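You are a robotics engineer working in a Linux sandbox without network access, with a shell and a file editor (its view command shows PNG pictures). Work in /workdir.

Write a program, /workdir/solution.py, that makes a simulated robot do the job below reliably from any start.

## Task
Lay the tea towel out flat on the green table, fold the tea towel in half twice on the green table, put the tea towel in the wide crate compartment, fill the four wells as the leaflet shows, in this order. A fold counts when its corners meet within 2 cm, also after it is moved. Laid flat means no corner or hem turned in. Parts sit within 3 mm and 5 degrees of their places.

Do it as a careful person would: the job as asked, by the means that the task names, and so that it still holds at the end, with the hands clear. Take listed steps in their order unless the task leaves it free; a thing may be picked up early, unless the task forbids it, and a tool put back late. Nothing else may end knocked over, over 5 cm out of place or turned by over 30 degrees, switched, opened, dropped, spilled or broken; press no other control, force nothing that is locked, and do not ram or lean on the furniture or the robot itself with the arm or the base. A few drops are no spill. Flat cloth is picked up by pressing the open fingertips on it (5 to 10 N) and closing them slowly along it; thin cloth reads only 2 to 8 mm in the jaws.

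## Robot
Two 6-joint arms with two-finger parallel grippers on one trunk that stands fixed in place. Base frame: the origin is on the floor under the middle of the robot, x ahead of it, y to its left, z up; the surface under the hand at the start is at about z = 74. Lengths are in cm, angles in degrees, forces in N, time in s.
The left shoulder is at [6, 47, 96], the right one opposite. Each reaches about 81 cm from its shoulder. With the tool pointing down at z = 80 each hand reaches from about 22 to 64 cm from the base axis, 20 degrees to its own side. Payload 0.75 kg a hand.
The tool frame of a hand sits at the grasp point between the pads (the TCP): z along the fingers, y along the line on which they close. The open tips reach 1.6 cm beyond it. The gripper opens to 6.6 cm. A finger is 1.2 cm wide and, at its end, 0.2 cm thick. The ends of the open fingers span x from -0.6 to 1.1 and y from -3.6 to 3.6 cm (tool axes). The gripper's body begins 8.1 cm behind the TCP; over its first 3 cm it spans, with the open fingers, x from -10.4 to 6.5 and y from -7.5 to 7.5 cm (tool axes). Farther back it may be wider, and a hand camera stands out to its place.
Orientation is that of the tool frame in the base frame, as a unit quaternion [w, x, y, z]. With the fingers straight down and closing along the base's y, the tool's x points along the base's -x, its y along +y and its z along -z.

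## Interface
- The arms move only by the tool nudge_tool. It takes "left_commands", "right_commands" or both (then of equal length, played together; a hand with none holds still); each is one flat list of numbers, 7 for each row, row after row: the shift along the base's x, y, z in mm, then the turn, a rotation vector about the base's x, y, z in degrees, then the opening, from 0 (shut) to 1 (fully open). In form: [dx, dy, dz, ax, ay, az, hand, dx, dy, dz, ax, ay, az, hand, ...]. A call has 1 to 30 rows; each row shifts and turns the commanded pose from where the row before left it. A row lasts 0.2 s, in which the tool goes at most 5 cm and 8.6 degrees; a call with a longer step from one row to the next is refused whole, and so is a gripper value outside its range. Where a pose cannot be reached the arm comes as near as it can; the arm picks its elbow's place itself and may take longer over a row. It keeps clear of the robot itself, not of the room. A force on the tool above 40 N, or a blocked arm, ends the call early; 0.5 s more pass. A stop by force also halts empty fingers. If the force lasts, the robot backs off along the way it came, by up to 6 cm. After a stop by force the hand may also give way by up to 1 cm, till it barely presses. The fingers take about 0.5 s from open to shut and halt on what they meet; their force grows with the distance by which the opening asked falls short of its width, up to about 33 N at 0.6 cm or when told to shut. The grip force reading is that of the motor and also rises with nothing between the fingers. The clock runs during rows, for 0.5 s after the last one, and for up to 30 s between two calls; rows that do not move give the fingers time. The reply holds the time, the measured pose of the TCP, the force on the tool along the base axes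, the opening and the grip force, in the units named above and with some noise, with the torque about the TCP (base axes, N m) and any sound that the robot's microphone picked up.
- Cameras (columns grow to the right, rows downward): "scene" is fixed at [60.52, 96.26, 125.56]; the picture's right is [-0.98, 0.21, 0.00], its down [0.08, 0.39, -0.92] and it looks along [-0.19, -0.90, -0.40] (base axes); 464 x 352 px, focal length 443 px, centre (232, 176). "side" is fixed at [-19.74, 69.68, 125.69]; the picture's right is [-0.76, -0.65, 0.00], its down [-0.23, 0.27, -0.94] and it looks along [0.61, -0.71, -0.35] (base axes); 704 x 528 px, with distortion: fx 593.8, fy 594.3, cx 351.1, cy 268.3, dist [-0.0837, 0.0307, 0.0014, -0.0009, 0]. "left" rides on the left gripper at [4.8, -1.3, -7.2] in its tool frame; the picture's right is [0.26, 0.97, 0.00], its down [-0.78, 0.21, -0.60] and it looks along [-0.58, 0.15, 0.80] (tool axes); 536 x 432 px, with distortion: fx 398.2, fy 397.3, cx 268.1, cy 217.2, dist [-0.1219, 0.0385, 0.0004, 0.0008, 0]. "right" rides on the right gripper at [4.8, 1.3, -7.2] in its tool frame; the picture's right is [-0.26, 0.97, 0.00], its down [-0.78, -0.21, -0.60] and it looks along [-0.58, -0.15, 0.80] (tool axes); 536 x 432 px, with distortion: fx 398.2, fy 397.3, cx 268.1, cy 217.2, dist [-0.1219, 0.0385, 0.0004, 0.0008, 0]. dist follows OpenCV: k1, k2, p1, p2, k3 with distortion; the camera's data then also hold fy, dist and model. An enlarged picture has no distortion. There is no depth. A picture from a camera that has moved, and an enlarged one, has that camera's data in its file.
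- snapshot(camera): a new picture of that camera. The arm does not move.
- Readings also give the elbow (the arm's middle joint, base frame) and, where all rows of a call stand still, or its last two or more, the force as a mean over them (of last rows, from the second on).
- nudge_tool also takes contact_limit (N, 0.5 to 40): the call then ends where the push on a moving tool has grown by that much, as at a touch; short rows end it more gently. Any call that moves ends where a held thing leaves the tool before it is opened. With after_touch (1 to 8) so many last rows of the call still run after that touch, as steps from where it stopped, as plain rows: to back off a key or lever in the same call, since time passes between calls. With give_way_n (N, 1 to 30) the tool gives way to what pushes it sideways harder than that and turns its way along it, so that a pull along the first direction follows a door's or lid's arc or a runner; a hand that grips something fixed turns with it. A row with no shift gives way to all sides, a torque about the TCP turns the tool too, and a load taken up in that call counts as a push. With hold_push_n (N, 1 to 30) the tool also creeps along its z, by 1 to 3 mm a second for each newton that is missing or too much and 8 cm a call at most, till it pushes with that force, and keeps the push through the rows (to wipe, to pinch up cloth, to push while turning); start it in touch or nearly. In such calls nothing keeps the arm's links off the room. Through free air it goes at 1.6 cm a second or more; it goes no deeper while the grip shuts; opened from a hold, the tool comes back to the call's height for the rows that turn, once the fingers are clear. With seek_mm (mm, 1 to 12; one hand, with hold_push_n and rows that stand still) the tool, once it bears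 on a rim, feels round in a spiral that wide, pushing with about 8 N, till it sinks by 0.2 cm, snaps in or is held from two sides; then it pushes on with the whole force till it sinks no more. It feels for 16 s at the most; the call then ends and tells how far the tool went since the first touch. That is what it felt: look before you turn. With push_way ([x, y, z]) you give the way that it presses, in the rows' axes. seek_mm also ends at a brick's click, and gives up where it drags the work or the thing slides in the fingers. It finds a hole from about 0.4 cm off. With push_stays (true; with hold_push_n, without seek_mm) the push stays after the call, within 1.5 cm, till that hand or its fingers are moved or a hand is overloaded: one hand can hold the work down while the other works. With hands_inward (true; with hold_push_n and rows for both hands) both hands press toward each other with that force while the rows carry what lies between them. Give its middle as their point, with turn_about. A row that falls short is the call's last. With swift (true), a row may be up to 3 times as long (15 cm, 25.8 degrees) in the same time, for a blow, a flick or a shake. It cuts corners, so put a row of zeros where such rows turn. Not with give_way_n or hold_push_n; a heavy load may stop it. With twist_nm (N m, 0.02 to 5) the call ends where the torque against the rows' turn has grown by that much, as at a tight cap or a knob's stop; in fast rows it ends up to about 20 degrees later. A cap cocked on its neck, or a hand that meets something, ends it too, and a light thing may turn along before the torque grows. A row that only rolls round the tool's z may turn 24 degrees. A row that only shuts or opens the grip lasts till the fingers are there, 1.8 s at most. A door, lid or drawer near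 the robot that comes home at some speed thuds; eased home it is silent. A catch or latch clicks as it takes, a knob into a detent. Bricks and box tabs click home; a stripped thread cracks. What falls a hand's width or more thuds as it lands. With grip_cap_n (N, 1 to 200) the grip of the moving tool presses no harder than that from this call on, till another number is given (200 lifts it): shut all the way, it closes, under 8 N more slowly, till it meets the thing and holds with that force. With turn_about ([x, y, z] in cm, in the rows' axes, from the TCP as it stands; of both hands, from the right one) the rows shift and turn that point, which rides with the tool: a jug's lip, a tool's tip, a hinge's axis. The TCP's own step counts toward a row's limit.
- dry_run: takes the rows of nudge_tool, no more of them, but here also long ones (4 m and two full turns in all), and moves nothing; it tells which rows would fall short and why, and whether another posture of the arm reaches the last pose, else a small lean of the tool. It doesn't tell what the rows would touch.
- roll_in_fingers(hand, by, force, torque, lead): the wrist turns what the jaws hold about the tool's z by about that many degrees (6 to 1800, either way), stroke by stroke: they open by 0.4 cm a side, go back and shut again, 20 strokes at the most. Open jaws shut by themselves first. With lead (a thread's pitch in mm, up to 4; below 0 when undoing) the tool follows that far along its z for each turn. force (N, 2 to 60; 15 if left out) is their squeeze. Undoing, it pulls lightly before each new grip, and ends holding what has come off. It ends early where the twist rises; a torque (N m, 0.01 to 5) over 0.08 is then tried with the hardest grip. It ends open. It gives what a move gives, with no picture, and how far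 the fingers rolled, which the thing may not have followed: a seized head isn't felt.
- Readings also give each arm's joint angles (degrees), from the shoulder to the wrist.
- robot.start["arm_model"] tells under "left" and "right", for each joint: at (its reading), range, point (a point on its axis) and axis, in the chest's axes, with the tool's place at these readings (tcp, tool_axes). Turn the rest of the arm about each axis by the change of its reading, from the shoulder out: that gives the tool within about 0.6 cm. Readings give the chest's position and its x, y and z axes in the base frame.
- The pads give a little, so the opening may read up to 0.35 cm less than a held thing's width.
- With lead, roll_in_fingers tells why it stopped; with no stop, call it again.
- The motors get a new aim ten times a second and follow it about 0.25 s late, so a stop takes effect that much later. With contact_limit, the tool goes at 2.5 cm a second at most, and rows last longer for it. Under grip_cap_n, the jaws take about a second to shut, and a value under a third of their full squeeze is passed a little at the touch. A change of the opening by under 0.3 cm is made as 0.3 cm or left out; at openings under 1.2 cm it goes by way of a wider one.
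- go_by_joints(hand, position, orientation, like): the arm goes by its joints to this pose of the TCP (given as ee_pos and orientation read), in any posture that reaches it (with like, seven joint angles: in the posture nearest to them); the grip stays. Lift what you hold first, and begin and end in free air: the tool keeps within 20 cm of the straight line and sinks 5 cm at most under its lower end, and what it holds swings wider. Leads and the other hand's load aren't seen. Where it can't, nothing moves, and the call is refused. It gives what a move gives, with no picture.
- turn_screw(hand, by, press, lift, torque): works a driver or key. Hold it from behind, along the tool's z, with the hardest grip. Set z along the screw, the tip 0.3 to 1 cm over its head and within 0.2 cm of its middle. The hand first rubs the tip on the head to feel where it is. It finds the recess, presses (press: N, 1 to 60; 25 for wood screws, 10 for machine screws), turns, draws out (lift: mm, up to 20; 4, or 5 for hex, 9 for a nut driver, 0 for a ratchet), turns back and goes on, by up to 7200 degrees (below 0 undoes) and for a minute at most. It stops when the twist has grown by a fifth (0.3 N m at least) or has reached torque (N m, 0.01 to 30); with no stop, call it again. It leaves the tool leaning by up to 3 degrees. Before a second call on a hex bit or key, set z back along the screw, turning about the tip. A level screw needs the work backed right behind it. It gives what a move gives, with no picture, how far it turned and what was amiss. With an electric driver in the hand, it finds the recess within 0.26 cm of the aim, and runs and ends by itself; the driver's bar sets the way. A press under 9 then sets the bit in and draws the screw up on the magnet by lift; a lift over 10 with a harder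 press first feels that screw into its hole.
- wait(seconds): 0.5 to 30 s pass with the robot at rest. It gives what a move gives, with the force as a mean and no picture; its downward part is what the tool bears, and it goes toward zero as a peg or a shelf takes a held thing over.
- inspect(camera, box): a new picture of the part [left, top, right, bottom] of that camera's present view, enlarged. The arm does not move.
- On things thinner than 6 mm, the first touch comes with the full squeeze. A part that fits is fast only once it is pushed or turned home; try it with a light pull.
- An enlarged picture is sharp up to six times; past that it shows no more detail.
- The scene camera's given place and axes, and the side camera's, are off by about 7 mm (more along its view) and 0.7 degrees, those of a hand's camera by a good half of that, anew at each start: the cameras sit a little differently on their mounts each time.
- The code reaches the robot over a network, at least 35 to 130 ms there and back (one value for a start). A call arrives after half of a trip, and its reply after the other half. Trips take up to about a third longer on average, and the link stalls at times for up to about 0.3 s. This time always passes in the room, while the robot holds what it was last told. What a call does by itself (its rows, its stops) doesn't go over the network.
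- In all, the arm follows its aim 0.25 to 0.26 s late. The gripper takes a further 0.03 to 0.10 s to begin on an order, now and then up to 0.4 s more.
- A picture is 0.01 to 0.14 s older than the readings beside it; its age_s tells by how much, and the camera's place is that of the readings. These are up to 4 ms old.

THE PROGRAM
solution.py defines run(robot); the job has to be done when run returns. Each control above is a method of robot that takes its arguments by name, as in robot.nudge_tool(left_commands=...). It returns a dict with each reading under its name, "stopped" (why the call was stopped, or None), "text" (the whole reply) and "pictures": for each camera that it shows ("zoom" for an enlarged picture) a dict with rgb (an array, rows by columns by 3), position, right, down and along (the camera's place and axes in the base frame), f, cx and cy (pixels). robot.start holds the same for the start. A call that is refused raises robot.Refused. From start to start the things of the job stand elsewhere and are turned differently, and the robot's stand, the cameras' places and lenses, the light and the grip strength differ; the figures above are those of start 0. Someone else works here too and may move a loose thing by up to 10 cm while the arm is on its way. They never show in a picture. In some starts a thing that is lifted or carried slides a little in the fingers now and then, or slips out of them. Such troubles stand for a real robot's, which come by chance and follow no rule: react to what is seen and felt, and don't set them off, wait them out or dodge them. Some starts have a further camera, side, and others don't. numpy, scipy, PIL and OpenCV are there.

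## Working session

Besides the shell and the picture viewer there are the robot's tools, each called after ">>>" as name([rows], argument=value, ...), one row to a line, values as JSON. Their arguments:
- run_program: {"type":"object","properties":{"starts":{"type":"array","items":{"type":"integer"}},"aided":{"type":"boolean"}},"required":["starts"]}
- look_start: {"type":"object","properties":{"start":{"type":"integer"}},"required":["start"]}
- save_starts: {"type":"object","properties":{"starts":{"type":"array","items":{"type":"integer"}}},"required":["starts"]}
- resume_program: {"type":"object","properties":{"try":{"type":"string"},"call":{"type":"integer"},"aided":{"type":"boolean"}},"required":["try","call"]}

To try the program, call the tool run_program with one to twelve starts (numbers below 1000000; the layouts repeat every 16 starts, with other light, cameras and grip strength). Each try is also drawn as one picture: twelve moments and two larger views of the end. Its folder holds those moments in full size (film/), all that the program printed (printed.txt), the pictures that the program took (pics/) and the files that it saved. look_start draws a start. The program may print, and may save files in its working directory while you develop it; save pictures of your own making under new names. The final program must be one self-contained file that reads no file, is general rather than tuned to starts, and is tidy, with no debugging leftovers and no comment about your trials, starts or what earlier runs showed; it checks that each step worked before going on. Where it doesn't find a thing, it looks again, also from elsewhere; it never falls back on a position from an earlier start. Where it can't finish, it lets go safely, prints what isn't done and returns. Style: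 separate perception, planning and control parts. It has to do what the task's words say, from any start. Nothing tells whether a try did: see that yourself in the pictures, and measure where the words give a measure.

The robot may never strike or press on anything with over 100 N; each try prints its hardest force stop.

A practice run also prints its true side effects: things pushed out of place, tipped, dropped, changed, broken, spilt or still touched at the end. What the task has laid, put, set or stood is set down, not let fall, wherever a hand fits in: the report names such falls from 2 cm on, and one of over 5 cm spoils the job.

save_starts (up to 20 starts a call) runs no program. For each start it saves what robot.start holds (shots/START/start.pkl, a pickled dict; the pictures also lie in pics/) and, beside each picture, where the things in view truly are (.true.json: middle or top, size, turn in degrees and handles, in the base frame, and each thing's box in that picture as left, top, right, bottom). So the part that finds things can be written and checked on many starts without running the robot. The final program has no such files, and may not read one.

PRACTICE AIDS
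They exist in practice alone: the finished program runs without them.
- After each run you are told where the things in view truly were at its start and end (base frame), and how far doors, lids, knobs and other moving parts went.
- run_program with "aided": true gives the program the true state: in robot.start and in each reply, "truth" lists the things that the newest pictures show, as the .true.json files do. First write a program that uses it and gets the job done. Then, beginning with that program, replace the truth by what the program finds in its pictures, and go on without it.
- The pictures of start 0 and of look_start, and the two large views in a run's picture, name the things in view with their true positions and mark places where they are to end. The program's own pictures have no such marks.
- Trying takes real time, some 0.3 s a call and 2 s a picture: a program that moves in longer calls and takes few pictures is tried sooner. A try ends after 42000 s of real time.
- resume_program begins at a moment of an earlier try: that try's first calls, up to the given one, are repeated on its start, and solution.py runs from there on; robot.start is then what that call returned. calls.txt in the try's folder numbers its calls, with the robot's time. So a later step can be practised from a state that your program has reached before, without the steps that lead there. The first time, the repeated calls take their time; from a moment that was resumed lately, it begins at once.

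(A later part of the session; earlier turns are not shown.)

```bash
cd /workdir; cat src/f_plan.py src/g_rig.py
```

```text
# ======================================================================================
# Planning
# ======================================================================================

CAMERA_PLACE = {"left": np.array([4.8, -1.3, -7.2]), "right": np.array([4.8, 1.3, -7.2])}
# The line of sight through the middle of the gap that the open fingers leave.
CAMERA_SIGHT = {"left": unit([-0.46, 0.15, 0.89]), "right": unit([-0.46, -0.15, 0.89])}
FINGERTIP = np.array([0.25, 0.0, TIP_REACH])
CRUISE_Z = 87.0
HOME = {h: Pose(np.array([33.0, 38.0 * SIDE[h], 100.0]), tool_axes()) for h in HANDS}


def viewing_pose(hand, target, distance, R):
    return Pose(np.asarray(target, float) - R @ (CAMERA_SIGHT[hand] * distance + CAMERA_PLACE[hand]), R)


# Looks over the whole table from varied postures: x and y looked at, distance, yaw, pitch, roll.
SURVEY = {
    "left": [(42, 32, 46, 0, -18, 0), (62, 34, 46, 15, 4, 0), (58, 14, 46, -20, 8, -14), (48, 26, 30, -95, 0, 10),
             (38, 14, 36, -50, -22, 6), (46, -2, 40, -25, -2, -16), (48, 0, 32, -60, 8, 0), (46, -4, 44, -95, -4, 18),
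             (44, -36, 60, -75, 26, 8), (62, -26, 56, -50, 30, -10)],
    "right": [(48, -6, 44, 25, 0, 16), (46, -8, 32, 45, 10, 0), (48, -8, 42, 75, 0, -6), (44, -34, 30, 80, -6, -14),
              (44, -46, 36, 50, -14, 10), (46, -44, 44, 0, -10, 0), (46, -48, 40, -40, -4, -14), (44, -46, 28, 10, 0, -14),
              (66, -42, 44, 0, 26, 0), (62, -34, 46, 10, 16, 14)],
}


def survey_poses():
    return [{h: viewing_pose(h, (x, y, TABLE_Z + 2), distance, tool_axes(*angles))
             for h, (x, y, distance, *angles) in zip(HANDS, looks)} for looks in zip(*(SURVEY[h] for h in HANDS))]


def tip_pose(tip, R):
    return Pose(np.asarray(tip, float) - R @ FINGERTIP, R)


def tip_of(pose):
    return pose.p + pose.R @ FINGERTIP


def reaching(arm, tip, R, margin=3.0):
    """The fingertips at a point, the tool leaned from the axes R as little as reach demands."""
    axis = at_height(-across(unit((tip - arm.shoulder)[:2])), 0.0)
    for lean in range(0, 100, 2):
        pose = tip_pose(tip, turn_matrix(axis * lean) @ R)
        if arm.inverse(pose, margin) is not None:
            return pose
    raise Failure(f"the {arm.hand} hand cannot reach {np.round(tip)}")


# ---- keeping clear

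class Block:
    """An obstacle: a box on the table whose near face may lean back."""

    def __init__(self, centre, yaw, half, top, slope=0.0):
        u, v, foot = at_height(along(yaw), 0.0), at_height(along(yaw + 90), 0.0), at_height(centre, TABLE_Z)
        self.normals = np.array([u, v, -v, unit(UP * slope - u), UP])
        faces = [foot + u * half[0], foot + v * half[1], foot - v * half[1], foot - u * half[0], UP * top]
        self.offsets = (self.normals * faces).sum(1)

    def distance(self, points):
        beyond = points @ self.normals.T - self.offsets
        return norm(np.maximum(beyond, 0)) + np.minimum(beyond.max(-1), 0)


STAND = Block((0, 0), 0, (20, 100), 83.0)
# Balls that cover the gripper's body: x, y, z in the tool frame, and radius.
GRIPPER_BALLS = np.array([(0, 5.3, -10, 2.6), (0, -5.3, -10, 2.6), (0, 0, -11, 3.6), (-7.2, 0, -10.5, 3.3),
                          (-7.5, 0, -13.5, 3.3), (4.6, 0, -9, 2.6), (0, 0, -15.5, 4), (0, 0, -20, 4)])


def arm_balls(arm, q, width):
    """Centres and radii of balls that cover a hand and its forearm."""
    tool, (elbow, wrist) = arm.forward(q), arm.links(q)[4:]
    fingers = [(0.25, side * (width / 2 + h / 4), TIP_REACH - h, 0.6 + h / 4) for side in (1, -1) for h in (0.7, 2, 4, 6.5)]
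    local = np.vstack([fingers, GRIPPER_BALLS])
    forearm = wrist + np.outer([0.2, 0.4, 0.6, 0.8], elbow - wrist)
    return np.vstack([tool.p + local[:, :3] @ tool.R.T, forearm]), np.r_[local[:, 3], [3.6] * 4]


def gap_to_blocks(balls, blocks):
    return min((block.distance(balls[0]) - balls[1]).min() for block in blocks)


def gap_between(a, b):
    return (norm(a[0][:, None] - b[0]) - a[1][:, None] - b[1]).min()


def joint_tracks(routes):
    """Fine steps through each hand's list of joint angles, with the hands in step."""
    counts = 1 + np.max([abs(np.diff(route, axis=0)).max(1) for route in routes.values()], axis=0) // 3
    times = np.concatenate([[0]] + [i + np.arange(1, n + 1) / n for i, n in enumerate(counts)])
    return {h: np.array([np.interp(times, np.arange(len(route)), q) for q in np.transpose(route)]).T
            for h, route in routes.items()}


def plan_travel(arms, now, ends, blocks):
    """Joint tracks, stage by stage, that take hands over the things and past each other."""
    def over(hand, q, z):
        pose = arms[hand].forward(q)
        if pose.p[2] >= z:
            return q
        return arms[hand].inverse(reaching(arms[hand], tip_of(raised(pose, z - pose.p[2])), pose.R, -2), -2)

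    def expand(stages, z):
        state, tracks, least = dict(now), [], 9.0
        for stage in stages:
            routes = {h: [state[h], over(h, state[h], z), over(h, q, z), q] for h, q in stage.items()}
            tracks.append(joint_tracks(routes))
            for i in range(2, len(next(iter(tracks[-1].values()))), 2):
                state.update({h: track[i] for h, track in tracks[-1].items()})
                balls = {h: arm_balls(arms[h], state[h], JAW_SPAN) for h in HANDS}
                least = min([least, gap_between(*balls.values())] + [gap_to_blocks(balls[h], blocks) for h in stage
                                                                    if balls[h][0][0, 2] > CRUISE_Z - 4])
            state.update(stage)
        return least, tracks

    home = {h: arms[h].inverse(HOME[h]) for h in HANDS}
    singly = [{h: q} for h, q in ends.items()]
    aside = [{h: home[h]} for h in HANDS]
    orders = [[ends], singly, singly[::-1]] if len(ends) == 2 else [[ends], [dict(home, **ends)]]
    orders += [[step, ends] for step in aside] + [[home, ends], aside + singly, aside[::-1] + singly[::-1]]
    best = (-math.inf, None)
    for z, stages in itertools.product((CRUISE_Z, CRUISE_Z + 8), orders):
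        best = max(best, expand(stages, z), key=lambda plan: round(plan[0], 1))
        if best[0] >= 1.0:
            break
    if best[0] < -1.0:
        raise Failure("there is no free way for the hands")
    return best[1]


# ---- pinching and carrying cloth

class Pinch:
    """One fingertip stands on the cloth at a spot; the other sweeps the hem up against it."""

    def __init__(self, arm, spot, out, width, yaw, pitch, layers=1, sweep=1.0):
        self.arm, self.spot, self.out, self.width, self.yaw, self.pitch = arm, spot, out, width, yaw, pitch
        self.step, self.sweep = 0.1 * layers * (layers > 1), sweep
        self.turn = 0.0

    def pose(self, width, z):
        """The hand with the jaws that wide and the outer fingertip at the height z."""
        slope = self.step / max(width + 0.2, 1.5)
        R = turn_matrix(at_height(across(self.out), 0.0) * math.degrees(math.asin(slope))) @ tool_axes(self.yaw, self.pitch)
        middle = self.spot + self.out * (self.width - self.sweep * (self.width - width)) / 2
        return tip_pose(at_height(middle, z + (width / 2 + 0.1) * slope + 0.6 * abs(R[2, 0])), R)

    def carried(self, tip, turn=None):
        """The hand with the pinched spot at a point, turned about the vertical since the pinch."""
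        return reaching(self.arm, tip, tool_axes(self.yaw + (self.turn if turn is None else turn)))


def pinch_options(arm, spot, out, width, blocks, turn=0.0, **kind):
    """The ways to make a pinch that is later turned by so much, with their costs."""
    bearing = heading(spot - arm.shoulder[:2])
    for flip in (90, -90):
        yaw = bearing + wrap(heading(out) + flip - bearing)
        for pitch in sorted(range(-36, 46, 3), key=abs):
            pinch = Pinch(arm, spot, out, width, yaw, pitch, **kind)
            joints = [arm.inverse(pinch.pose(w, TABLE_Z + z), 2) for w, z in ((width, 0), (width, 2.5), (0.4, 0), (0.4, 2.5))]
            if all(q is not None for q in joints) and gap_to_blocks(arm_balls(arm, joints[0], width), blocks) > 0.5:
                roll = max(abs(yaw - bearing), abs(yaw + turn - bearing))
                yield abs(pitch) + 0.1 * roll + 2 * max(0, roll - 135), pinch
                break


# ======================================================================================
# Control
# ======================================================================================

class Rig:
    """Moves the hands to true poses, making up for joint errors, sag and friction."""

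    ROW_TIME = 0.2

    def __init__(self, robot):
        self.robot = robot
        self.reading = robot.start
        self.arms = {h: Arm(h, robot.start) for h in HANDS}
        self.blocks = [STAND]
        self.width = {h: JAW_SPAN for h in HANDS}
        self.push = {h: 0.0 for h in HANDS}
        self.goal, self.aim, self.drag, self.pivot, self.unsure = {}, {}, {}, {}, {}
        for hand in HANDS:
            self.drag[hand] = np.zeros(6)
            self.resync(hand)

    # ---- readings

    def read_joints(self, hand):
        return np.array(self.reading[hand + "_joint angles"], float)[Arm.JOINTS]

    def joints(self, hand):
        q = self.read_joints(hand)
        return q + self.arms[hand].offset(q)

    def pose(self, hand):
        return self.arms[hand].forward(self.joints(hand))

    def opening(self, hand):
        return self.reading[hand + "_opening"]

    def force(self, hand):
        return np.array(self.reading[hand + "_force"], float)

    def look(self, hand):
        picture = self.robot.snapshot(camera=hand)["pictures"][hand]
        return View(picture, self.arms[hand], self.read_joints(hand), self.opening(hand))

    # ---- moving

    def aim_for(self, hand, q):
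        """The pose to ask for so that the joints come to rest at the true angles q."""
        arm = self.arms[hand]
        return arm.forward(q - arm.offset(q) - arm.rest_error(q, self.drag[hand], self.push[hand]))

    def resync(self, hand):
        """Take the motors' aim anew from where the hand rests."""
        self.goal[hand] = self.pivot[hand] = self.joints(hand)
        self.aim[hand] = self.aim_for(hand, self.goal[hand])
        self.unsure[hand] = False

    def target(self, hand):
        """The true pose that the hand was last sent to."""
        return self.arms[hand].forward(self.goal[hand])

    def next_row(self, hand, q, width, push):
        """The row that takes the hand on to the joint angles q."""
        self.push[hand] = push
        moved = q - self.pivot[hand]
        self.drag[hand] = np.where(abs(moved) > 0.2, np.sign(moved), self.drag[hand])
        self.pivot[hand] = np.where(moved * self.drag[hand] > 0, q, self.pivot[hand])
        before, after = self.aim[hand], self.aim_for(hand, q)
        after = blend(before, after, 1 / max(1.0, pose_gap(before, after, 4.9, 8.4)))
        self.goal[hand], self.aim[hand], self.width[hand] = q, after, width
        return [*(after.p - before.p) * 10, *turn_vector(after.R @ before.R.T), min(1.0, width / JAW_SPAN)]

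    def play(self, tracks, widths=None, pushes=None, **options):
        """Run rows of joint angles, jaw widths and downward pushes per hand; False if cut short."""
        count = max(len(track) for track in tracks.values())
        for first in range(0, count, 30):
            commands = {}
            for hand, track in tracks.items():
                columns = track, (widths or {}).get(hand, [self.width[hand]]), (pushes or {}).get(hand, [0.0])
                rows = [self.next_row(hand, *(column[min(i, len(column) - 1)] for column in columns))
                        for i in range(first, min(first + 30, count))]
                commands[hand + "_commands"] = [float(x) for row in rows for x in row]
            self.reading = self.robot.nudge_tool(**commands, **options)
            if self.reading["stopped"] or "out of reach" in self.reading["text"]:
                for hand in tracks:
                    self.resync(hand)
                    self.unsure[hand] = True
                return False
        return True

    def track(self, hand, poses, counts, by_joints=False):
        """Joint angles row by row, from the hand's goal through the poses."""
        arm, track = self.arms[hand], []
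        q, pose = self.goal[hand], self.target(hand)
        for goal, count in zip(poses, counts):
            end = arm.inverse(goal, -6)
            for share in np.arange(1, count + 1) / count:
                if by_joints and end is not None:
                    track.append(q + (end - q) * share)
                else:
                    track.append(arm.inverse(blend(pose, goal, share), -6))
            if any(step is None for step in track) or (by_joints and abs(end - q).max() > 200):
                raise Failure(f"the {hand} hand cannot reach {np.round(goal.p)}")
            q, pose = end, goal
        return track

    def follow(self, fine, speed, widths=None, ease=True, rest=0, **options):
        """Run finely stepped joint tracks, the faster hand at speed cm/s."""
        step, rows = min(speed * self.ROW_TIME, 3.6), 1e-6
        for hand, joints in fine.items():
            poses = [self.arms[hand].forward(q) for q in joints]
            gaps = [pose_gap(a, b, step, min(6.5, 2 + 2 * step)) for a, b in zip(poses, poses[1:])]
            rows = np.maximum(rows, np.maximum(gaps, abs(np.diff(joints, axis=0)).max(1) / 11))
        clock = np.r_[0, np.cumsum(rows)]
        times = np.linspace(0, clock[-1], math.ceil(clock[-1]) + 1)
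        times = np.r_[times[1:-1], times[-1] - times[1] * np.array([0.35, 0.08] * ease + [0] * (1 + rest))]
        tracks = {h: list(np.array([np.interp(times, clock, q) for q in joints.T]).T) for h, joints in fine.items()}
        return self.play(tracks, {h: [w] for h, w in (widths or {}).items()}, **options)

    def move(self, paths, speed=15.0, by_joints=False, **options):
        """Move the hands together through their poses (one or a list per hand)."""
        paths = {h: [p] if isinstance(p, Pose) else list(p) for h, p in paths.items()}
        counts = np.max([[1 + int(pose_gap(a, b, 1.5, 4)) for a, b in zip([self.target(h)] + poses, poses)]
                         for h, poses in paths.items()], axis=0)
        fine = {h: np.array([self.goal[h]] + self.track(h, poses, counts, by_joints)) for h, poses in paths.items()}
        return self.follow(fine, speed, **options)

    def travel(self, goals, widths=None, speed=20.0, ease=True):
        """Take hands to poses by a free way; a hand that is in the way goes home."""
        ends = {h: self.arms[h].inverse(pose, -2) for h, pose in goals.items()}
        if any(q is None for q in ends.values()):
            raise Failure("a hand cannot reach its goal")
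        stages = plan_travel(self.arms, self.goal, ends, self.blocks)
        for stage in stages:
            last = stage is stages[-1]
            if not self.follow(stage, speed, widths, ease and last) and not last:
                raise Failure("a hand was stopped on its way")

    def settle(self, hands, tolerance=0.15, tries=3):
        """Correct what the hands, in free air, are still off their goals."""
        for _ in range(tries):
            goals = {h: self.goal[h] for h in hands if norm(self.pose(h).p - self.target(h).p) > tolerance}
            if not goals:
                return
            for hand in goals:
                self.resync(hand)
            self.play({h: [q, q] for h, q in goals.items()})

    def jaws(self, widths, rows=2, goals=None, **options):
        """Open or shut the jaws evenly over so many rows, while the hands go on to goals."""
        goals = {h: (goals or {}).get(h, raised(self.target(h), 0.02)) for h in widths}
        tracks = {h: self.track(h, [goals[h]], [rows + 1]) for h in widths}
        ramps = {h: np.linspace(self.width[h], w, rows + 1)[1:] for h, w in widths.items()}
        return self.play(tracks, ramps, **options)

    # ---- cloth

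    def pinch(self, pinches, push=7.0, rows=6):
        """Press the fingertips down, shut them along the table and lift; returns the hands that hold."""
        z = TABLE_Z + 0.2
        self.travel({h: k.pose(k.width, z + 2.3) for h, k in pinches.items()},
                    {h: k.width for h, k in pinches.items()}, ease=False)
        self.move({h: k.pose(k.width, z + 1.2) for h, k in pinches.items()}, 8)
        self.settle(pinches, 0.2, 2)
        down = {h: k.pose(k.width, z) for h, k in pinches.items()}
        self.play({h: self.track(h, [pose, pose], [3, 3]) for h, pose in down.items()}, None,
                  {h: [0, 0, 0, push / 2, push] for h in down})
        level = {h: z + np.clip(self.pose(h).p[2] - pose.p[2], -0.5, 0.8) for h, pose in down.items()}
        widths = {h: [*np.linspace(k.width, 0, rows + 1), 0, 0] for h, k in pinches.items()}
        tracks = {h: self.track(h, [k.pose(max(0.4, w), level[h]) for w in [k.width] + widths[h][:-1]], [1] * (rows + 3))
                  for h, k in pinches.items()}
        self.play(tracks, widths, {h: [push] for h in pinches})
        self.move({h: k.pose(0.4, z + 2.5) for h, k in pinches.items()}, 7, ease=False)
        return [h for h in pinches if self.holds_cloth(h)]

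    def holds_cloth(self, hand):
        return self.opening(hand) > 0.07

    def carry(self, pinches, stations, speed=12.0, **options):
        """Take pinched cloth through stations, each of which gives per hand a point and a turn."""
        paths = {h: [k.carried(*station[h]) for station in stations] for h, k in pinches.items()}
        for hand, pinch in pinches.items():
            pinch.turn = stations[-1][hand][1]
        return self.move(paths, speed, by_joints=True, **options)

    def let_go(self, pinches, width=3.5, rise=5.0):
        """Open the outer fingers only, and rise."""
        outs = {h: at_height(along(heading(k.out) + k.turn), 0.0) for h, k in pinches.items()}
        tips = {h: tip_of(self.target(h)) + outs[h] * (width / 2 - 0.2) for h in pinches}
        self.jaws({h: width for h in pinches}, 4, {h: k.carried(tips[h]) for h, k in pinches.items()})
        self.move({h: k.carried(tips[h] + UP * rise) for h, k in pinches.items()}, 10, ease=False)
```

```bash
cd /workdir; cat dev/devkit.py dev/cl3.py dev/cl4.py dev/e13.py dev/build.sh
```

```text
# ---- development only
import pickle, time, os, sys, traceback
np.set_printoptions(precision=2, suppress=True, linewidth=200)
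T0 = time.time(); np.set_printoptions(legacy='1.25')
class Tap:
    def __init__(s, robot):
        s.robot = robot; s.start = robot.start; s.Refused = robot.Refused; s.log = [('start', {}, robot.start)]
        s.truth = {t['name']: t for t in robot.start.get('truth', [])}; s.out = open('dev.txt', 'w'); s.t = robot.start.get('t', 0); s.n = 0
    def say(s, *a):
        print('[%d %.0fs %.0fr]' % (s.n, s.t, time.time() - T0), *a, file=s.out, flush=True)
    def __getattr__(s, name):
        def call(**kw):
            r = getattr(s.robot, name)(**kw); s.n += 1
            s.log.append((name, kw, r)); s.t = r.get('t', s.t)
            for t in r.get('truth', []): s.truth[t['name']] = t
            odd = [(k + ': ' + str(r[k]))[:130] for k in r if not k.startswith(('left_', 'right_', 'chest', 'left joints', 'right joints', 'stops so', 'stopped in')) and k not in ('t', 'text', 'pictures', 'truth', 'taken', 'head pan, tilt') and r[k] is not None]
            if odd and name != 'inspect': s.say('NOTE', name, odd)
            return r
        return call
    def save(s):
        pickle.dump(s.log, open('log.pkl', 'wb'))
def report(g, tag=''):
    for h in HANDS:
        a, b = g.pose(h), g.target(h)
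        g.robot.say(tag, h[0], a.p, 'err', a.p - b.p, turn_vector(a.R @ b.R.T).round(1), 'F', g.force(h), 'op', g.opening(h), g.reading[h + '_finger_force'])
def run(robot):
    tap = Tap(robot)
    try:
        main(tap)
    except Exception:
        print(traceback.format_exc()[-250:]); tap.say(traceback.format_exc())
    tap.save()
Corner=namedtuple('Corner','p a b')
def tw(g,tag):
    g.robot.snapshot(camera='scene'); T=g.robot.truth['tea towel']
    g.robot.say(tag,'open',T['lies_open'],'top',T['top_z'],T['own_corners']); return np.array(T['own_corners'])[:,:2]
def both(g,tag):
    if 'side' in g.robot.start['pictures']: g.robot.snapshot(camera='side')
    return tw(g,tag)
def corners(g): return np.array(g.robot.truth['tea towel']['own_corners'])[:,:2]
def rep(g,hands,tag):
    for h in hands:
        a,b=g.pose(h),g.target(h); g.robot.say(tag,h[0],'tip',tip_of(a),'err',tip_of(a)-tip_of(b),'op',g.opening(h))
def corner_pinch(g,h,c,want,k=0,swings=range(-45,46,15),inner=3.4,sweep=1.0):
    """c.a is the hem to hang from; want is the heading that it is to take"""
    m=unit(c.a+c.b); turn=wrap(want-heading(c.a)); opts=[]; side=np.sign(across(c.a)@c.b)
    for sw in swings:
        out=along(heading(-m)+sw*side); e=c.p+m*2.2+out*1.556/math.cos(math.radians(45-abs(sw))); i=inner+.4*k-.6*abs(sw)/45
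        opts+=[(cost+.3*abs(sw),p) for cost,p in pinch_options(g.arms[h],e-out*i,out,i+1.4,g.blocks,turn,sweep=sweep)]
    if not opts: raise Failure('no pinch %s %s'%(h,c.p))
    p=min(opts,key=lambda o:o[0])[1]; p.corner=c; p.inset=np.array([(p.spot-c.p)@c.a,(p.spot-c.p)@c.b]); p.want=turn; return p
def sure(g,make,hands):
    G={}; todo=list(hands)
    for k in range(4):
        now={h:make(h,k) for h in todo}; held=g.pinch(now); G.update(now)
        g.robot.say('TRY',k,{h:(g.opening(h),round(now[h].width,1),now[h].pitch,now[h].sweep) for h in now})
        todo=[h for h in todo if h not in held]
        if not todo: return G
        [g.look(h) for h in todo]; tw(g,'retry')
    raise Failure('no grip')
def pair(mid,z,angle,span,turns): return {h:(at_height(mid+along(angle)*span/2*SIDE[h],z),turns[h]) for h in HANDS}
def hoist(g,G,place,top,span):
    tips={h:tip_of(g.target(h)) for h in HANDS}; mid=(tips['left']+tips['right'])/2; d=(tips['left']-tips['right'])[:2]; a0=heading(d); s0=min(norm(d),span)
    return [pair(mid[:2]+(place-mid[:2])*t**2,mid[2]+(top-mid[2])*min(1,t*1.3),a0+wrap(90-a0)*t,s0+(span-s0)*t,{h:G[h].turn+(G[h].want-G[h].turn)*t for h in G}) for t in np.linspace(0,1,11)[1:]]
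def look_over(g,tag,at,dist=40,gap=11):
    g.travel({h:viewing_pose(h,(at[0],at[1]+SIDE[h]*gap,74),dist,tool_axes(-SIDE[h]*25,-4)) for h in HANDS},{h:6.6 for h in HANDS})
    [g.look(h) for h in HANDS]; return tw(g,tag)
def flat_corner(C,i,j):
    k=(2*i-j)%4; a=unit(C[j]-C[i]); b=across(a)*np.sign(across(a)@(C[k]-C[i])); return Corner(C[i],a,b)
def hang_lay(g,G,y,long=45.,short=30.4,x1=29.5,drop=1.5):
    span=long-sum(k.inset[0] for k in G.values()); L=short-np.mean([k.inset[1] for k in G.values()]); top=74+L+2.5; x0=x1+L+5; T={h:G[h].want for h in G}
    g.carry(G,hoist(g,G,np.array([x0,y]),top,span),15,rest=3); tw(g,'hang')
    g.carry(G,[pair(np.array([x0-d,y]),74+z,90,span,T) for d,z in((8,L-2.5),(x0-x1-7,6),(x0-x1-1,drop+.5),(x0-x1,drop))],12); rep(g,G,'laid'); tw(g,'laid'); g.let_go(G)
def park(g,name,to):
    t=g.robot.truth[name]; c=np.array(t['centre']); top=t['foot_top_z'][1]; arm=g.arms['left']; az=heading(c-arm.shoulder)
    yaw=az if 'tin' in name or 'bottle' in name else az+wrap(t['yaw']-az,180); z=top-(3.5 if 'bottle' in name else 1.8)
    for pitch in range(0,46,3):
        P=Pose(at_height(c,z),tool_axes(yaw,pitch)); Q=Pose(at_height(to,z+.1),tool_axes(heading(np.array(to)-arm.shoulder[:2]),pitch))
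        if all(arm.inverse(raised(x,d),2) is not None for x in(P,Q) for d in(0,10)): break
    g.travel({'left':raised(P,8)},{'left':6.6 if 'tin' in name else 5.5},ease=False); g.move({'left':P}); g.jaws({'left':0},2,grip_cap_n=15)
    g.move({'left':[raised(P,9),raised(Q,9),Q]},by_joints=True); g.jaws({'left':6.6},grip_cap_n=200); g.move({'left':raised(Q,9)},ease=False)
def start_up(robot):
    g=Rig(robot); N=int(os.getcwd().split('start')[-1]); S=N%16
    for h in HANDS: g.arms[h].errors=np.array(CAL[N][h]); g.resync(h)
    g.blocks+=[Block((42,-34),0,(14,14.4),77.6),Block((73.5,-25),6,(9.7,21),100.5,.5)]
    g.travel({h:Pose(np.array([34,SIDE[h]*25,100.]),tool_axes(0)) for h in HANDS},ease=False)
    for n,to in {3:[('blue matchbox',(66,42)),('wax melt bar',(59,50)),('candle tin',(38,49))],5:[('blue matchbox',(66,38)),('wax melt bar',(48,50)),('small oil bottle',(36,50))]}[S]:
        park(g,n,to)
        if n=='candle tin':
            g.travel({'left':viewing_pose('left',(44,38,74),40,tool_axes(0,-10))}); g.look('left')
            if norm(np.array(robot.truth[n]['centre'][:2])-to)>4: park(g,n,to)
    return g,S,(N//16)*2+(S==5)
def flatten(g,S,sweep,y=9.5,drop=1.5):
    outs={3:(65,-105),5:(62,-108)}[S]; tw(g,'parked')
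    def make(h,k):
        o=outs[h=='right']; s=SIDE[h]; return corner_pinch(g,h,Corner(corners(g)[2 if s>0 else 3],along(o-135*s),along(o+135*s)),-90*s,k,sweep=sweep)
    G=sure(g,make,HANDS); T={h:G[h].want for h in G}
    g.carry(G,hoist(g,G,np.array([29.5,-2]),118.5,25),18,rest=3); tw(g,'hang')
    g.carry(G,[pair(np.array([29.5+d,-2]),z,90,25,T) for d,z in((8,113),(24,97.5))],14); g.jaws({'right':6.6})
    g.move({'right':[G['right'].carried(np.array([52,-26,100.])),viewing_pose('right',(30,4,74),34,tool_axes(70,12))]},20,True); g.look('right'); C=tw(g,'let go')
    def make(h,k):
        C=corners(g); b=unit(C[0]-C[1]); return corner_pinch(g,h,Corner(C[1],across(b),b),90,k,sweep=sweep)
    G['right']=sure(g,make,['right'])['right']; L=G['left']; L.inset=L.inset[::-1]; L.want+=90
    hang_lay(g,G,y,drop=drop); C=look_over(g,'lay2',(42,y))
    if max(abs(norm(C-np.roll(C,1,0))-[45,30.3,45,30.3]))>1.6:
        G=sure(g,lambda h,k:corner_pinch(g,h,flat_corner(corners(g),*((2,1) if h=='left' else (1,2))),-90*SIDE[h],k,sweep=sweep),HANDS)
        hang_lay(g,G,y,drop=drop); look_over(g,'lay3',(42,y))
def hem_pinch(g,h,c,s,want,k=0,inner=3.4,layers=1):
    """on the hem along c.a, s from the corner; want is the heading that c.a is to take"""
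    i=inner+.4*k; turn=wrap(want-heading(c.a)); spot=c.p+c.a*s+c.b*i
    opts=list(pinch_options(g.arms[h],spot,-c.b,min(6.5,i+1.4+.3*(layers>1)),g.blocks,turn,layers=layers))
    if not opts: raise Failure('no hem pinch %s %s'%(h,spot))
    p=min(opts,key=lambda o:o[0])[1]; p.corner=c; p.inset=np.array([s,i]); p.want=turn; return p
def start_up(robot):
    g=Rig(robot); N=int(os.getcwd().split('start')[-1]); S=N%16
    for h in HANDS: g.arms[h].errors=np.array(CAL[N][h]); g.resync(h)
    g.blocks+=[Block((42,-34),0,(14,14.4),77.6),Block((73.5,-25),6,(9.7,21),100.5,.5) if S==3 else Block((73.5,-38),-8,(9.7,21),100.5,.5)]
    g.travel({h:Pose(np.array([34,SIDE[h]*25,100.]),tool_axes(0)) for h in HANDS},ease=False)
    for n,to in {3:[('wax melt bar',(67,34)),('small oil bottle',(67,50)),('blue matchbox',(67,42)),('candle tin',(59,50))],5:[('blue matchbox',(67,34)),('wax melt bar',(67,42)),('small oil bottle',(68,50))]}[S]:
        park(g,n,to)
    return g,S,(N//16)*2+(S==5)
def near_pair(g,s,inner=3.4): return sure(g,lambda h,k:hem_pinch(g,h,flat_corner(corners(g),*((2,1) if h=='left' else (1,2))),s,-90*SIDE[h],k,inner),HANDS)
def hoist(g,G,place,top,span,angle=90):
    tips={h:tip_of(g.target(h)) for h in HANDS}; mid=(tips['left']+tips['right'])/2; d=(tips['left']-tips['right'])[:2]; a0=heading(d); s0=min(norm(d),span)
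    return [pair(mid[:2]+(place-mid[:2])*t**2,mid[2]+(top-mid[2])*min(1,t*1.3),a0+wrap(angle-a0)*t,s0+(span-s0)*t,{h:G[h].turn+(G[h].want-G[h].turn)*t for h in G}) for t in np.linspace(0,1,11)[1:]]
def flatten(g,S,s,y=11,drop=1.2):
    o={3:65,5:62}[S]; tw(g,'parked')
    def make(h,k):
        if h=='left': return corner_pinch(g,h,Corner(corners(g)[2],along(o-135),along(o+135)),0,k)
        return hem_pinch(g,h,Corner(corners(g)[3],along(42),along(132)),5.5,180,k)
    G=sure(g,make,HANDS); span=29.5-2.4-5.5
    g.carry(G,hoist(g,G,np.array([42,-11]),118.5,span,180),18,rest=3); tw(g,'hang'); T={h:G[h].want for h in G}
    g.carry(G,[pair(np.array([42,-11+d]),z,180,span,T) for d,z in((6,114),(17,102))],14); g.jaws({'right':6.6})
    g.move({'left':[G['left'].carried(np.array([31,11,97.])),G['left'].carried(np.array([31,17,94.]))],'right':[G['right'].carried(np.array([54,-6,106.])),viewing_pose('right',(36,-6,74),34,tool_axes(45,0))]},20,True); g.look('right'); C=tw(g,'let go')
    def make(h,k):
        C=corners(g); b=unit(C[0]-C[1]); return hem_pinch(g,h,Corner(C[1],across(b),b),5,90,k)
    G['right']=sure(g,make,['right'])['right']; L=G['left']; L.inset=L.inset[::-1]
    hang_lay(g,G,y,drop=drop); C=look_over(g,'lay2',(42,y))
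    if max(abs(norm(C-np.roll(C,1,0))-[45,30.3,45,30.3]))>1.3:
        hang_lay(g,near_pair(g,s),y,drop=drop); look_over(g,'lay3',(42,y))
def fold1(g,s,drop,apex,y=12.5):
    G=near_pair(g,s); tw(g,'gripped')
    span=45.2-2*s; L=30.4-np.mean([k.inset[1] for k in G.values()]); R=L-15.2; T={h:G[h].want for h in G}; x0=27.5
    at=lambda d,z:pair(np.array([x0+d,y]),74+z,90,span,T)
    g.carry(G,hoist(g,G,np.array([36,y]),74+L+3,span)+[at(0,L+3)],14,rest=3); both(g,'hung')
    g.carry(G,[at(1,L+1.5),at(9,L-3),at(9+R+2,R-1.5)],10); C=tw(g,'flipped'); [g.look(h) for h in G]
    def aim(h,C):
        c=flat_corner(C,*((3,0) if h=='left' else (0,3))); return c.p+c.a*(G[h].inset[0]+.1)+c.b*(G[h].inset[1]-.3),c.b
    arc=lambda C,d,z:{h:(at_height(aim(h,C)[0]+aim(h,C)[1]*d,74+z),T[h]) for h in G}
    g.carry(G,[arc(C,R,apex*R),arc(C,.55*R,(apex-.2)*R)],10); [g.look(h) for h in G]; C=tw(g,'over0')
    g.carry(G,[arc(C,.28*R,.5*R)],10); [g.look(h) for h in G]; C=tw(g,'over')
    g.carry(G,[arc(C,.06*R,.25*R),arc(C,0,drop+.2)],7); rep(g,G,'down'); tw(g,'held1')
    g.let_go(G,rise=9); [g.look(h) for h in G]; C=look_over(g,'FOLD1',(38,y),30,15); g.robot.say('GAP1',C[2]-C[3],C[1]-C[0])
def skid(g,h,a,b,width=5.,push=4.,z=74.4):
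    """press on the cloth at a=(xy,yaw) and move it to b"""
    arm=g.arms[h]; n=2+int(max(norm(b[0]-a[0])/1.6,abs(b[1]-a[1])/5))
    def at(t,dz,pitch,extra=0):
        R=tool_axes(a[1]+(b[1]-a[1])*t,pitch); return tip_pose(at_height(a[0]+(b[0]-a[0])*t+extra,z+dz+.6*abs(R[2,0])),R)
    pitch=next(p for p in sorted(range(-36,46,3),key=abs) if all(arm.inverse(at(t,dz,p),2) is not None for t in(0,.5,1) for dz in(0,2.5)))
    g.travel({h:at(0,2.3,pitch)},{h:width},ease=False); g.move({h:at(0,1.2,pitch)},8); g.settle([h],.25,1)
    g.play({h:g.track(h,[at(0,0,pitch)]*2,[3,3])},None,{h:[0,0,0,push/2,push]}); dz=float(np.clip(g.pose(h).p[2]-at(0,0,pitch).p[2],-.5,.8)); first=tip_of(g.pose(h))
    g.play({h:g.track(h,[at(t,dz,pitch) for t in np.r_[np.linspace(0,1,n+1)[1:],1]],[1]*(n+1))},None,{h:[push]})
    g.robot.say('skid',pitch,round(dz,2),tip_of(g.pose(h))-first,b[0]-a[0],g.force(h))
    g.resync(h); g.move({h:raised(g.target(h),3)},8,ease=False)
def fold2E(g,side,over,tilt,apex,edge=55.):
    h='left'; C=corners(g); Rt,Lf=(C[0]+C[1])/2,(C[2]+C[3])/2; u=unit(Lf-Rt); a=Lf-across(u)*7.4-u*5.8
    g.travel({'right':HOME['right']},ease=False)
    skid(g,h,(a,heading(u)-180),(np.array([37.,edge+over-5.8]),-90))
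    g.travel({h:viewing_pose(h,(35,edge-2,74),28,tool_axes(0,-8)),'right':viewing_pose('right',(35,edge+over-43,74),30,tool_axes(60,10))},{x:6.6 for x in HANDS}); [g.look(x) for x in HANDS]; C=both(g,'overhang')
    Rt,Lf=(C[0]+C[1])/2,(C[2]+C[3])/2; u=unit(Lf-Rt); w=-across(u); gap=.9; t=(edge+gap-(Rt+w*side)[1])/u[1]; tip=Rt+w*side+u*t; inner=45-t; yaw=heading(u)-90; g.robot.say('inner',inner,tip)
    P=lambda xy,z,roll,yaw=yaw:tip_pose(at_height(xy,z),tool_axes(yaw,0,roll))
    g.travel({h:P(tip+u*7,87,-78),'right':HOME['right']},{h:6.2},ease=False); g.move({h:[P(tip+u*7,73.7,-78),P(tip+u*1,73.7,-78)]},12); g.settle([h],.2,2); g.look(h)
    g.move({h:P(tip,73.7,-78)},6); g.jaws({h:0},6,{h:P(tip,74.3,-78)}); g.play({h:[g.goal[h]]*2}); rep(g,[h],'edge grip'); g.look(h); C=both(g,'gripped2')
    if not g.holds_cloth(h): raise Failure('no edge grip')
    R=22.5-inner
    def arc(C,d,z,roll):
        c=(C[0]+C[1])/2; v=unit(tip-w*side-c); return P(c-across(v)*side+v*(inner+d),74+z,roll,heading(v)-90)
    g.move({h:[arc(C,2*R-1,2.5,-68),arc(C,2*R-5,7,-50),arc(C,2*R-12,apex*.8,-25),arc(C,R,apex,-5)]},10,True); g.look(h); C=both(g,'apex2')
    g.move({h:[arc(C,11,apex*.8,15),arc(C,4,7.5,tilt-8)]},10,True); g.look(h); C=both(g,'over2')
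    g.move({h:[arc(C,.3,3.5,tilt),arc(C,-.2,1.0,tilt)]},7,True); rep(g,[h],'down'); g.look(h); both(g,'held2')
    g.jaws({h:1.6},3,{h:arc(C,.2,1.4,tilt)}); g.move({h:[arc(C,-inner-1,1.6,tilt-10),arc(C,-inner-3,6,tilt-25)]},7,ease=False)
    C=both(g,'FOLD2'); g.robot.say('GAP2',C-C.mean(0),round(norm(C[:,None]-C).max(),2)); c=C.mean(0)
    g.travel({h:viewing_pose(h,(c[0]+6,c[1]+8,74),32,tool_axes(-60,0))},{h:6.6}); g.look(h); return u
def transfer(g,kind,u):
    h='right'; c=corners(g).mean(0); w=-across(u); mid=c+w*7.4+u*11; box=np.array([42,-30.5])
    turn={'T3':-90,'T1':0,'T4':90}[kind]; goal=np.array([41.,-1.5 if turn else 2]); y0=-55-turn*.75
    skid(g,'left',(mid,y0+heading(u)-90),(goal,y0+turn),6.,4.,74.6)
    g.travel({'left':HOME['left'],h:viewing_pose(h,(41,-3,74),32,tool_axes(50,5))},{x:6.6 for x in HANDS}); g.look(h); C=both(g,'SKID'); g.robot.say('GAPs',C-C.mean(0),round(norm(C[:,None]-C).max(),2))
    c=C.mean(0); Q=np.array(g.robot.truth['tea towel']['corners'])[:,:2]; g.robot.say('quad',Q); near=Q[:,1].min()
    def make(h,k):
        if kind=='T1': return hem_pinch(g,h,Corner(np.array([c[0],C[:,1].min()]),along(0),along(90)),5,90,k,3.6+min(1,np.ptp(C[:,1])),4)
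        if kind=='T4': return hem_pinch(g,h,Corner(np.array([c[0],C[:,1].min()]),along(180),along(90)),7.5,180,k,3.6+min(1,np.ptp(C[:,1])),4)
        return hem_pinch(g,h,Corner(np.array([c[0],np.sort(Q[:,1])[:2].mean()]),along(0),along(90)),11,0,k,3.6,4)
    G=sure(g,make,[h]); k=G[h]; g.look(h); both(g,'gripped3'); p=tip_of(g.target(h)); inner=k.inset[1]
    at=lambda x,y,z,t=0:{h:(np.array([x,y,74.5+z]),90*t)}
    if kind=='T1':
        L=22.5-inner; a=box[0]-15; b=box[0]+11.6-inner; y=box[1]+5-7.6
        g.carry(G,[at(p[0],p[1]+2,8),at(p[0],p[1]+8,L+2),at(p[0],p[1]+6,L+6,.1),at((p[0]+a)/2,(p[1]+y)/2,L+6,.5),at(a,y,L+6,1)],10,rest=3); both(g,'hang3')
        g.carry(G,[at(a,y,L+2.5,1),at(a+(b-a)*.25,y,L-1,1),at(a+(b-a)*.75,y,8,1),at(b,y,3.5,1),at(b,y,1.2,1)],8)
    else:
        x=box[0]+(3.7 if kind=='T4' else 0); b=box[1]-8.6+inner
        g.carry(G,[at(x,p[1]-2,5),at(x,-15,8.5),at(x,-23,8.5)],8); both(g,'hang3'); g.carry(G,[at(x,b+4,6),at(x,b,3.5),at(x,b,1.2)],8)
    both(g,'held3'); g.let_go(G,3,10); C=tw(g,'MOVED'); g.robot.say('GAP3',C-C.mean(0),round(norm(C[:,None]-C).max(),2))
    g.travel({h:viewing_pose(h,(*box,74),32,tool_axes(20,-5))},{h:6.6}); g.look(h); both(g,'end')
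def main(robot):
    g,S,K=start_up(robot); s=(5.,7.5)[K//2%2]; apex=(.95,1.05)[K%2]; side=(7.4,5.)[K//3%2]; kind=('T3','T1','T4')[K%3]; tilt=(40,25)[K//6]; a2=(17,15)[K//2%2]
    robot.say('variant',dict(s=s,apex=apex,side=side,kind=kind,tilt=tilt,a2=a2))
    flatten(g,S,s); robot.say('FLAT CALL',robot.n); fold1(g,s,.8,apex); robot.say('FOLD1 CALL',robot.n)
    u=fold2E(g,side,3.6,tilt,a2); robot.say('FOLD2 CALL',robot.n); transfer(g,kind,u)
#!/bin/bash
# usage: build.sh [extra files]; concatenates the parts into solution.py
cd /workdir; cat src/[a-y]_*.py > dev/core.py; cat dev/core.py "$@" > solution.py; python3 -m py_compile solution.py
```

```bash
cd /workdir; cat dev/tools.py dev/t9.py dev/fake.py dev/show.py dev/sh.py dev/ov.py dev/an2.py dev/t8.py; cat dev/crop.py
```

```text
import pickle,json,glob,numpy as np,cv2
from PIL import Image
from scipy.spatial.transform import Rotation as Rot
def truth(s):
    seen={}
    for f in sorted(glob.glob(f'/workdir/shots/{s%16}/pics/*.true.json')):
        for t in json.load(open(f))['things']: seen[t['name']]=t
    return seen
def start(s): return pickle.load(open(f'/workdir/shots/{s}/start.pkl','rb'))
def camR(p): return np.array([p['right'],p['down'],p['along']]).T
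def proj(p,X,R=None,c=None):
    R=camR(p) if R is None else R; c=p['position'] if c is None else c
    Y=(np.asarray(X,float)-c)@R; x=Y[...,0]/Y[...,2]; y=Y[...,1]/Y[...,2]
    k1,k2,p1,p2,k3=p.get('dist',[0]*5); r2=x*x+y*y; k=1+k1*r2+k2*r2*r2
    return np.stack([p['f']*(x*k+2*p1*x*y+p2*(r2+2*x*x))+p['cx'],p.get('fy',p['f'])*(y*k+p1*(r2+2*y*y)+2*p2*x*y)+p['cy']],-1)
def shape(t):
    a,b,h=np.array(t['size'])/2; n=t['name']
    th=np.linspace(0,2*np.pi,48)
    if n=='candle tin': P=[(a*np.cos(u),a*np.sin(u),z) for u in th for z in(-h,h)]
    elif 'bottle' in n: P=[(r*np.cos(u),r*np.sin(u),z) for u in th for r,z in((a,-h),(a,1.0),(1.0,h))]
    else: P=[(x,y,z) for x in(-a,a) for y in(-b,b) for z in(-h,h)]
    return Rot.from_euler('z',t['yaw'],degrees=True).apply(P)+t['centre']
def sheet(ims,cols,out,scale=1):
    ims=[np.asarray(Image.open(i).convert('RGB')) if isinstance(i,str) else i for i in ims]
    ims=[np.dstack([i]*3) if i.ndim==2 else i for i in ims]
    if scale!=1: ims=[cv2.resize(i,None,fx=scale,fy=scale,interpolation=cv2.INTER_AREA if scale<1 else cv2.INTER_CUBIC) for i in ims]
    h=max(i.shape[0] for i in ims); w=max(i.shape[1] for i in ims)
    W=np.zeros((h*((len(ims)+cols-1)//cols),w*cols,3),np.uint8)
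    for k,i in enumerate(ims): W[(k//cols)*h:(k//cols)*h+i.shape[0],(k%cols)*w:(k%cols)*w+i.shape[1]]=i
    Image.fromarray(W).save('/workdir/view/'+out)
np.set_printoptions(precision=2,suppress=True,linewidth=220)
def load(run,core,cal=None):
    """views of a run, with the call number and the truth of the moment"""
    import os
    L=pickle.load(open(f'/workdir/runs/{run}/log.pkl','rb')); st=L[0][2]
    s=int(run.split('start')[1].split('_')[0])
    if 'arm_model' not in st: st=start(s%16)
    arms={h:core.Arm(h,st) for h in core.HANDS}
    f=f'/workdir/runs/{run}/cal.pkl'
    if not os.path.exists(f): f=f'/workdir/runs/005_start{s}/cal.pkl'
    for h,e in (cal or pickle.load(open(f,'rb'))).items(): arms[h].errors=e
    out=[]; last=L[0][2]; T={}
    for i,(n,kw,r) in enumerate(L):
        if 'left_ee_pos' in r: last=r
        T=dict(T,**{t['name']:t for t in r.get('truth',[])})
        if n=='snapshot' and kw['camera'] in core.HANDS:
            h=kw['camera']; v=core.View(r['pictures'][h],arms[h],np.array(last[h+'_joint angles'])[core.Arm.JOINTS],last[h+'_opening']); v.n=i; v.truth=T; out.append(v)
    return arms,out
def rect(v,z,x0,x1,y0,y1,res=.2):
    X,Y=np.meshgrid(np.arange(x1,x0,-res),np.arange(y1,y0,-res),indexing='ij')
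    u=v.project(np.dstack([X,Y,np.full_like(X,z)])).astype(np.float32)
    return cv2.remap(v.rgb,u[...,0],u[...,1],cv2.INTER_LINEAR)
from fake import *
import os,time
for n in map(int,sys.argv[1:]):
    os.makedirs(f'/tmp/start{n}',exist_ok=True); os.chdir(f'/tmp/start{n}'); t0=time.time()
    f=Fake(n%16); sol.np.set_printoptions(precision=2); kind=('T3','T1','T4')[((n//16)*2+(n%16==5))%3]
    def tw(g,tag):
        T=g.robot.truth['tea towel']; C={'let go':[(59,-10),(29,-10),(31,17),(53,0)],'lay2':[(58,-11),(27.7,-11),(27.7,34),(58,34)],'flipped':[(31,-10),(50,-10),(50,35),(31,35)],'FOLD1':[(31,-10),(31,-10),(31,35),(31,35)],'overhang':[(30,13.6)]*2+[(30,58)]*2,'FOLD2':[(30,13.6)]*4,'SKID':[dict(T3=(30,6),T1=(33.5,-9),T4=(52,-9))[kind]]*4}.get(tag)
        if C: g.robot.truth['tea towel']=dict(T,own_corners=[list(c)+[74] for c in C],corners=[[30,-9,74],[52,-9,74],[52,6,74],[30,6,74]])
        return np.array(g.robot.truth['tea towel']['own_corners'],float)[:,:2]
    sol.tw=tw; sol.run(f); print(n,f.t,time.time()-t0)
"""kinematic stand-in for dry checks"""
import sys,pickle,numpy as np,importlib.util
from tools import start,truth,Rot
spec=importlib.util.spec_from_file_location('sol','/workdir/solution.py'); sol=importlib.util.module_from_spec(spec); spec.loader.exec_module(sol)
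class Fake:
    Refused=RuntimeError
    def __init__(s,n):
        s.start=dict(start(n)); s.start['truth']=list(truth(n).values()); s.r=dict(s.start); s.g=sol.Rig(s); s.aim=dict(s.g.aim); s.t=0
    def nudge_tool(s,**kw):
        r=dict(s.r,stopped=None,text='',pictures={}); r.pop('arm_model',0); r.pop('truth',0)
        for h in sol.HANDS:
            rows=np.reshape(kw.get(h+'_commands',[]),(-1,7)); a=s.g.arms[h]
            for row in rows:
                assert sol.norm(row[:3])<=50 and sol.norm(row[3:6])<=8.6 and 0<=row[6]<=1,row
                s.aim[h]=sol.Pose(s.aim[h].p+row[:3]/10,sol.turn_matrix(row[3:6])@s.aim[h].R); q=a.inverse(s.aim[h],-12)
                assert q is not None,(h,s.aim[h])
                if ((q<a.low)|(q>a.high)).any(): print('limit',h,q)
                F=a.sag(q)-a.rest_error(q,1); q=np.clip(np.array(r[h+'_joint angles'])[a.JOINTS],q+a.sag(q)-F,q+a.sag(q)+F); r[h+'_joint angles']=list(np.insert(q,2,0)); r[h+'_opening']=max(.2,row[6]*6.6)
                P=a.forward(q); r[h+'_ee_pos']=list(P.p); r[h+'_orientation']=list(np.roll(Rot.from_matrix(P.R).as_quat(),1))
            if len(rows): n=len(rows)
        s.t+=n*.2+.6; r['t']=s.t; s.r=r; return r
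    def snapshot(s,camera): return dict(pictures={camera:s.start['pictures'][camera]})
import sys,re,glob
run=sys.argv[1]; pat=re.compile(sys.argv[2]); only=sys.argv[3].split(',') if len(sys.argv)>3 and sys.argv[3] else None
for d in sorted(glob.glob(f'/workdir/runs/{run}_start*'),key=lambda d:int(d.split('start')[1].split('_')[0])):
    s=d.split('start')[1]
    if only and s not in only: continue
    print('==',s)
    for l in open(d+'/dev.txt').read().replace('\n ',' ').split('\n'):
        if pat.search(l): print(re.sub(r' +',' ',l.replace(', 74.1]',']').replace(', ',' '))[:int(sys.argv[4]) if len(sys.argv)>4 else 170])
import sys
from tools import *
run=sys.argv[1]; L=pickle.load(open(f'/workdir/runs/{run}/log.pkl','rb')); cams=sys.argv[2].split(','); a,b=int(sys.argv[3]),int(sys.argv[4])
ims=[]
for i,(n,kw,r) in enumerate(L):
    if n=='snapshot' and kw['camera'] in cams and a<=i<=b:
        im=np.ascontiguousarray(r['pictures'][kw['camera']]['rgb']).copy(); cv2.putText(im,f'{i} {kw["camera"][0]}',(5,25),0,.9,(255,255,0),2); ims.append(im)
print(len(ims)); sheet(ims,int(sys.argv[5]),sys.argv[7] if len(sys.argv)>7 else 'a.png',float(sys.argv[6]))
# usage: ov.py run tag-regex [starts] [x0,x1,y0,y1] [res] [cols]: top-down picture from the last two hand views before each matching state
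import sys,re,os
from an2 import *
import core
run=sys.argv[1]; only=sys.argv[3].split(',') if len(sys.argv)>3 and sys.argv[3] else None
x0,x1,y0,y1=map(float,(sys.argv[4] if len(sys.argv)>4 and sys.argv[4] else '21,63,-18,38').split(',')); res=float(sys.argv[5]) if len(sys.argv)>5 else .15
ims=[]
for d in runs(run):
    s=d.split('start')[1]
    if only and s not in only: continue
    f=f'/workdir/runs/012_start{s}/cal.pkl'; cal=pickle.load(open(f,'rb')) if os.path.exists(f) and not os.path.exists(d+'/cal.pkl') else None
    arms,V=load(os.path.basename(d),core,cal)
    for t,C,n,*_ in states(d):
        if not re.match(sys.argv[2],t): continue
        X,Y=np.meshgrid(np.arange(x1,x0,-res),np.arange(y1,y0,-res),indexing='ij'); G=np.dstack([X,Y,X*0+74.2]); acc=np.zeros(X.shape+(3,)); W=np.zeros(X.shape)
        for v in [v for v in V if n-3<=v.n<=n]:
            u=v.project(G).astype(np.float32); rm=lambda a:cv2.remap(a.astype(np.float32),u[...,0],u[...,1],cv2.INTER_LINEAR)
            ok=rm(~v.fingers)>.99; dd=G-v.camera.p; w=ok*(-dd[...,2]/np.linalg.norm(dd,axis=-1))**40+1e-18*ok; acc+=rm(v.rgb)*w[...,None]; W+=w
        im=(acc/np.maximum(W,1e-25)[...,None]).astype(np.uint8).copy()
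        for i,c in enumerate(C): cv2.circle(im,(int((y1-c[1])/res),int((x1-c[0])/res)),3,[(0,255,255),(0,0,255),(255,0,255),(255,255,0)][i])
        cv2.putText(im,f'{s} {t}',(4,16),0,.55,(255,255,0),2); ims.append(im)
sheet(ims,int(sys.argv[6]) if len(sys.argv)>6 else 5,'a.png')
import sys,re,glob,numpy as np
from tools import *
def states(d):
    out=[]
    for l in open(d+'/dev.txt'):
        m=re.match(r'\[(\d+) (\d+)s \d+r\] (.*?) open (\S+) top (\S+) (\[\[.*\]\])',l)
        if m: out.append((m[3],np.array(eval(m[6])),int(m[1]),float(m[4]),float(m[5])))
    return out
def runs(run): return sorted(glob.glob(f'/workdir/runs/{run}_start*'),key=lambda d:int(d.split('start')[1].split('_')[0]))
def skew(C,held=None):
    u=C[2]+C[3]-C[0]-C[1]; v=C[0]+C[3]-C[1]-C[2]
    return -np.degrees(np.arcsin(u@v/np.linalg.norm(u)/np.linalg.norm(v)))
if __name__=='__main__':
  for d in runs(sys.argv[1]):
    print(d.split('start')[1],' | '.join('%s %.1f (%s)'%(t,skew(C),' '.join('%.1f'%x for x in np.linalg.norm(C-np.roll(C,-1,0),axis=1))) for t,C,*_ in states(d) if re.match(sys.argv[2],t)))
from tools import *
import core
from core import *
S=[0,1,2,3,4,5,8,9,12,13,14,15]
def chroma(v):
    f=v.smooth+4; c=np.log(f[...,[0,2]]/f[...,1:2])
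    g=(c[...,0]<-.11)&(c[...,1]<-.08)&(f[...,1]>70)&(f[...,1]<250)
    t=np.median(c[g],0) if g.mean()>.02 else np.array([-.19,-.23])
    return c-t
ims=[]
for s in S:
    arms,V=load(f'005_start{s}',core); V=V[:20]
    hid={h:grown(np.percentile([v.smooth.max(2) for v in V if v.arm.hand==h],80,axis=0)<80,5) for h in HANDS}
    X,Y=np.meshgrid(np.arange(92,12,-.25),np.arange(62,-86,-.25),indexing='ij'); G=np.dstack([X,Y,X*0+74.1])
    free=np.zeros(X.shape); seen=np.zeros(X.shape); acc=np.zeros(X.shape+(3,)); W=np.zeros(X.shape)
    for v in V:
        c=chroma(v); tab=(c[...,0]<.085)&(abs(c[...,1])<.11)&(c[...,0]>-.15)&(v.smooth[...,1]>45)
        u=v.project(G).astype(np.float32); rm=lambda a:cv2.remap(a.astype(np.float32),u[...,0],u[...,1],cv2.INTER_LINEAR)
        ok=rm(~hid[v.arm.hand])>.99; t=rm(tab)*ok; free+=t; seen+=ok
        d=G-v.camera.p; w=ok*(-d[...,2]/norm(d))**30+1e-12*ok; acc+=rm(v.rgb)*w[...,None]; W+=w
    im=(acc/np.maximum(W,1e-20)[...,None]); m=(free>.6); im[m]=(40,90,40); im[seen==0]=(0,0,80)
    im=im.astype(np.uint8).copy()
    for x in range(20,91,10): cv2.line(im,(0,int((92-x)*4)),(8,int((92-x)*4)),(255,255,0))
    for c in truth(s)['tea towel']['own_corners']: cv2.circle(im,(int((62-c[1])*4),int((92-c[0])*4)),3,(0,255,255))
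    cv2.putText(im,str(s),(12,20),0,.7,(255,255,0),2); ims.append(im)
sheet(ims,3,'a.png')
import sys
from tools import *
# usage: crop.py out cols scale run:call:x0,y0,x1,y1 ...
ims=[]; logs={}
for a in sys.argv[4:]:
    p=a.split(':'); run=p[0]
    if run not in logs: logs[run]=pickle.load(open(f'/workdir/runs/{run}/log.pkl','rb'))
    n,kw,r=logs[run][int(p[1])]; im=np.ascontiguousarray(list(r['pictures'].values())[0]['rgb'])
    if len(p)>2: x0,y0,x1,y1=map(int,p[2].split(',')); im=im[y0:y1,x0:x1]
    k=float(sys.argv[3])/im.shape[1]; im=cv2.resize(im,None,fx=k,fy=k,interpolation=cv2.INTER_CUBIC); cv2.putText(im,run[9:]+':'+p[1],(5,25),0,.8,(255,255,0),2); ims.append(im)
sheet(ims,int(sys.argv[2]),sys.argv[1])
```

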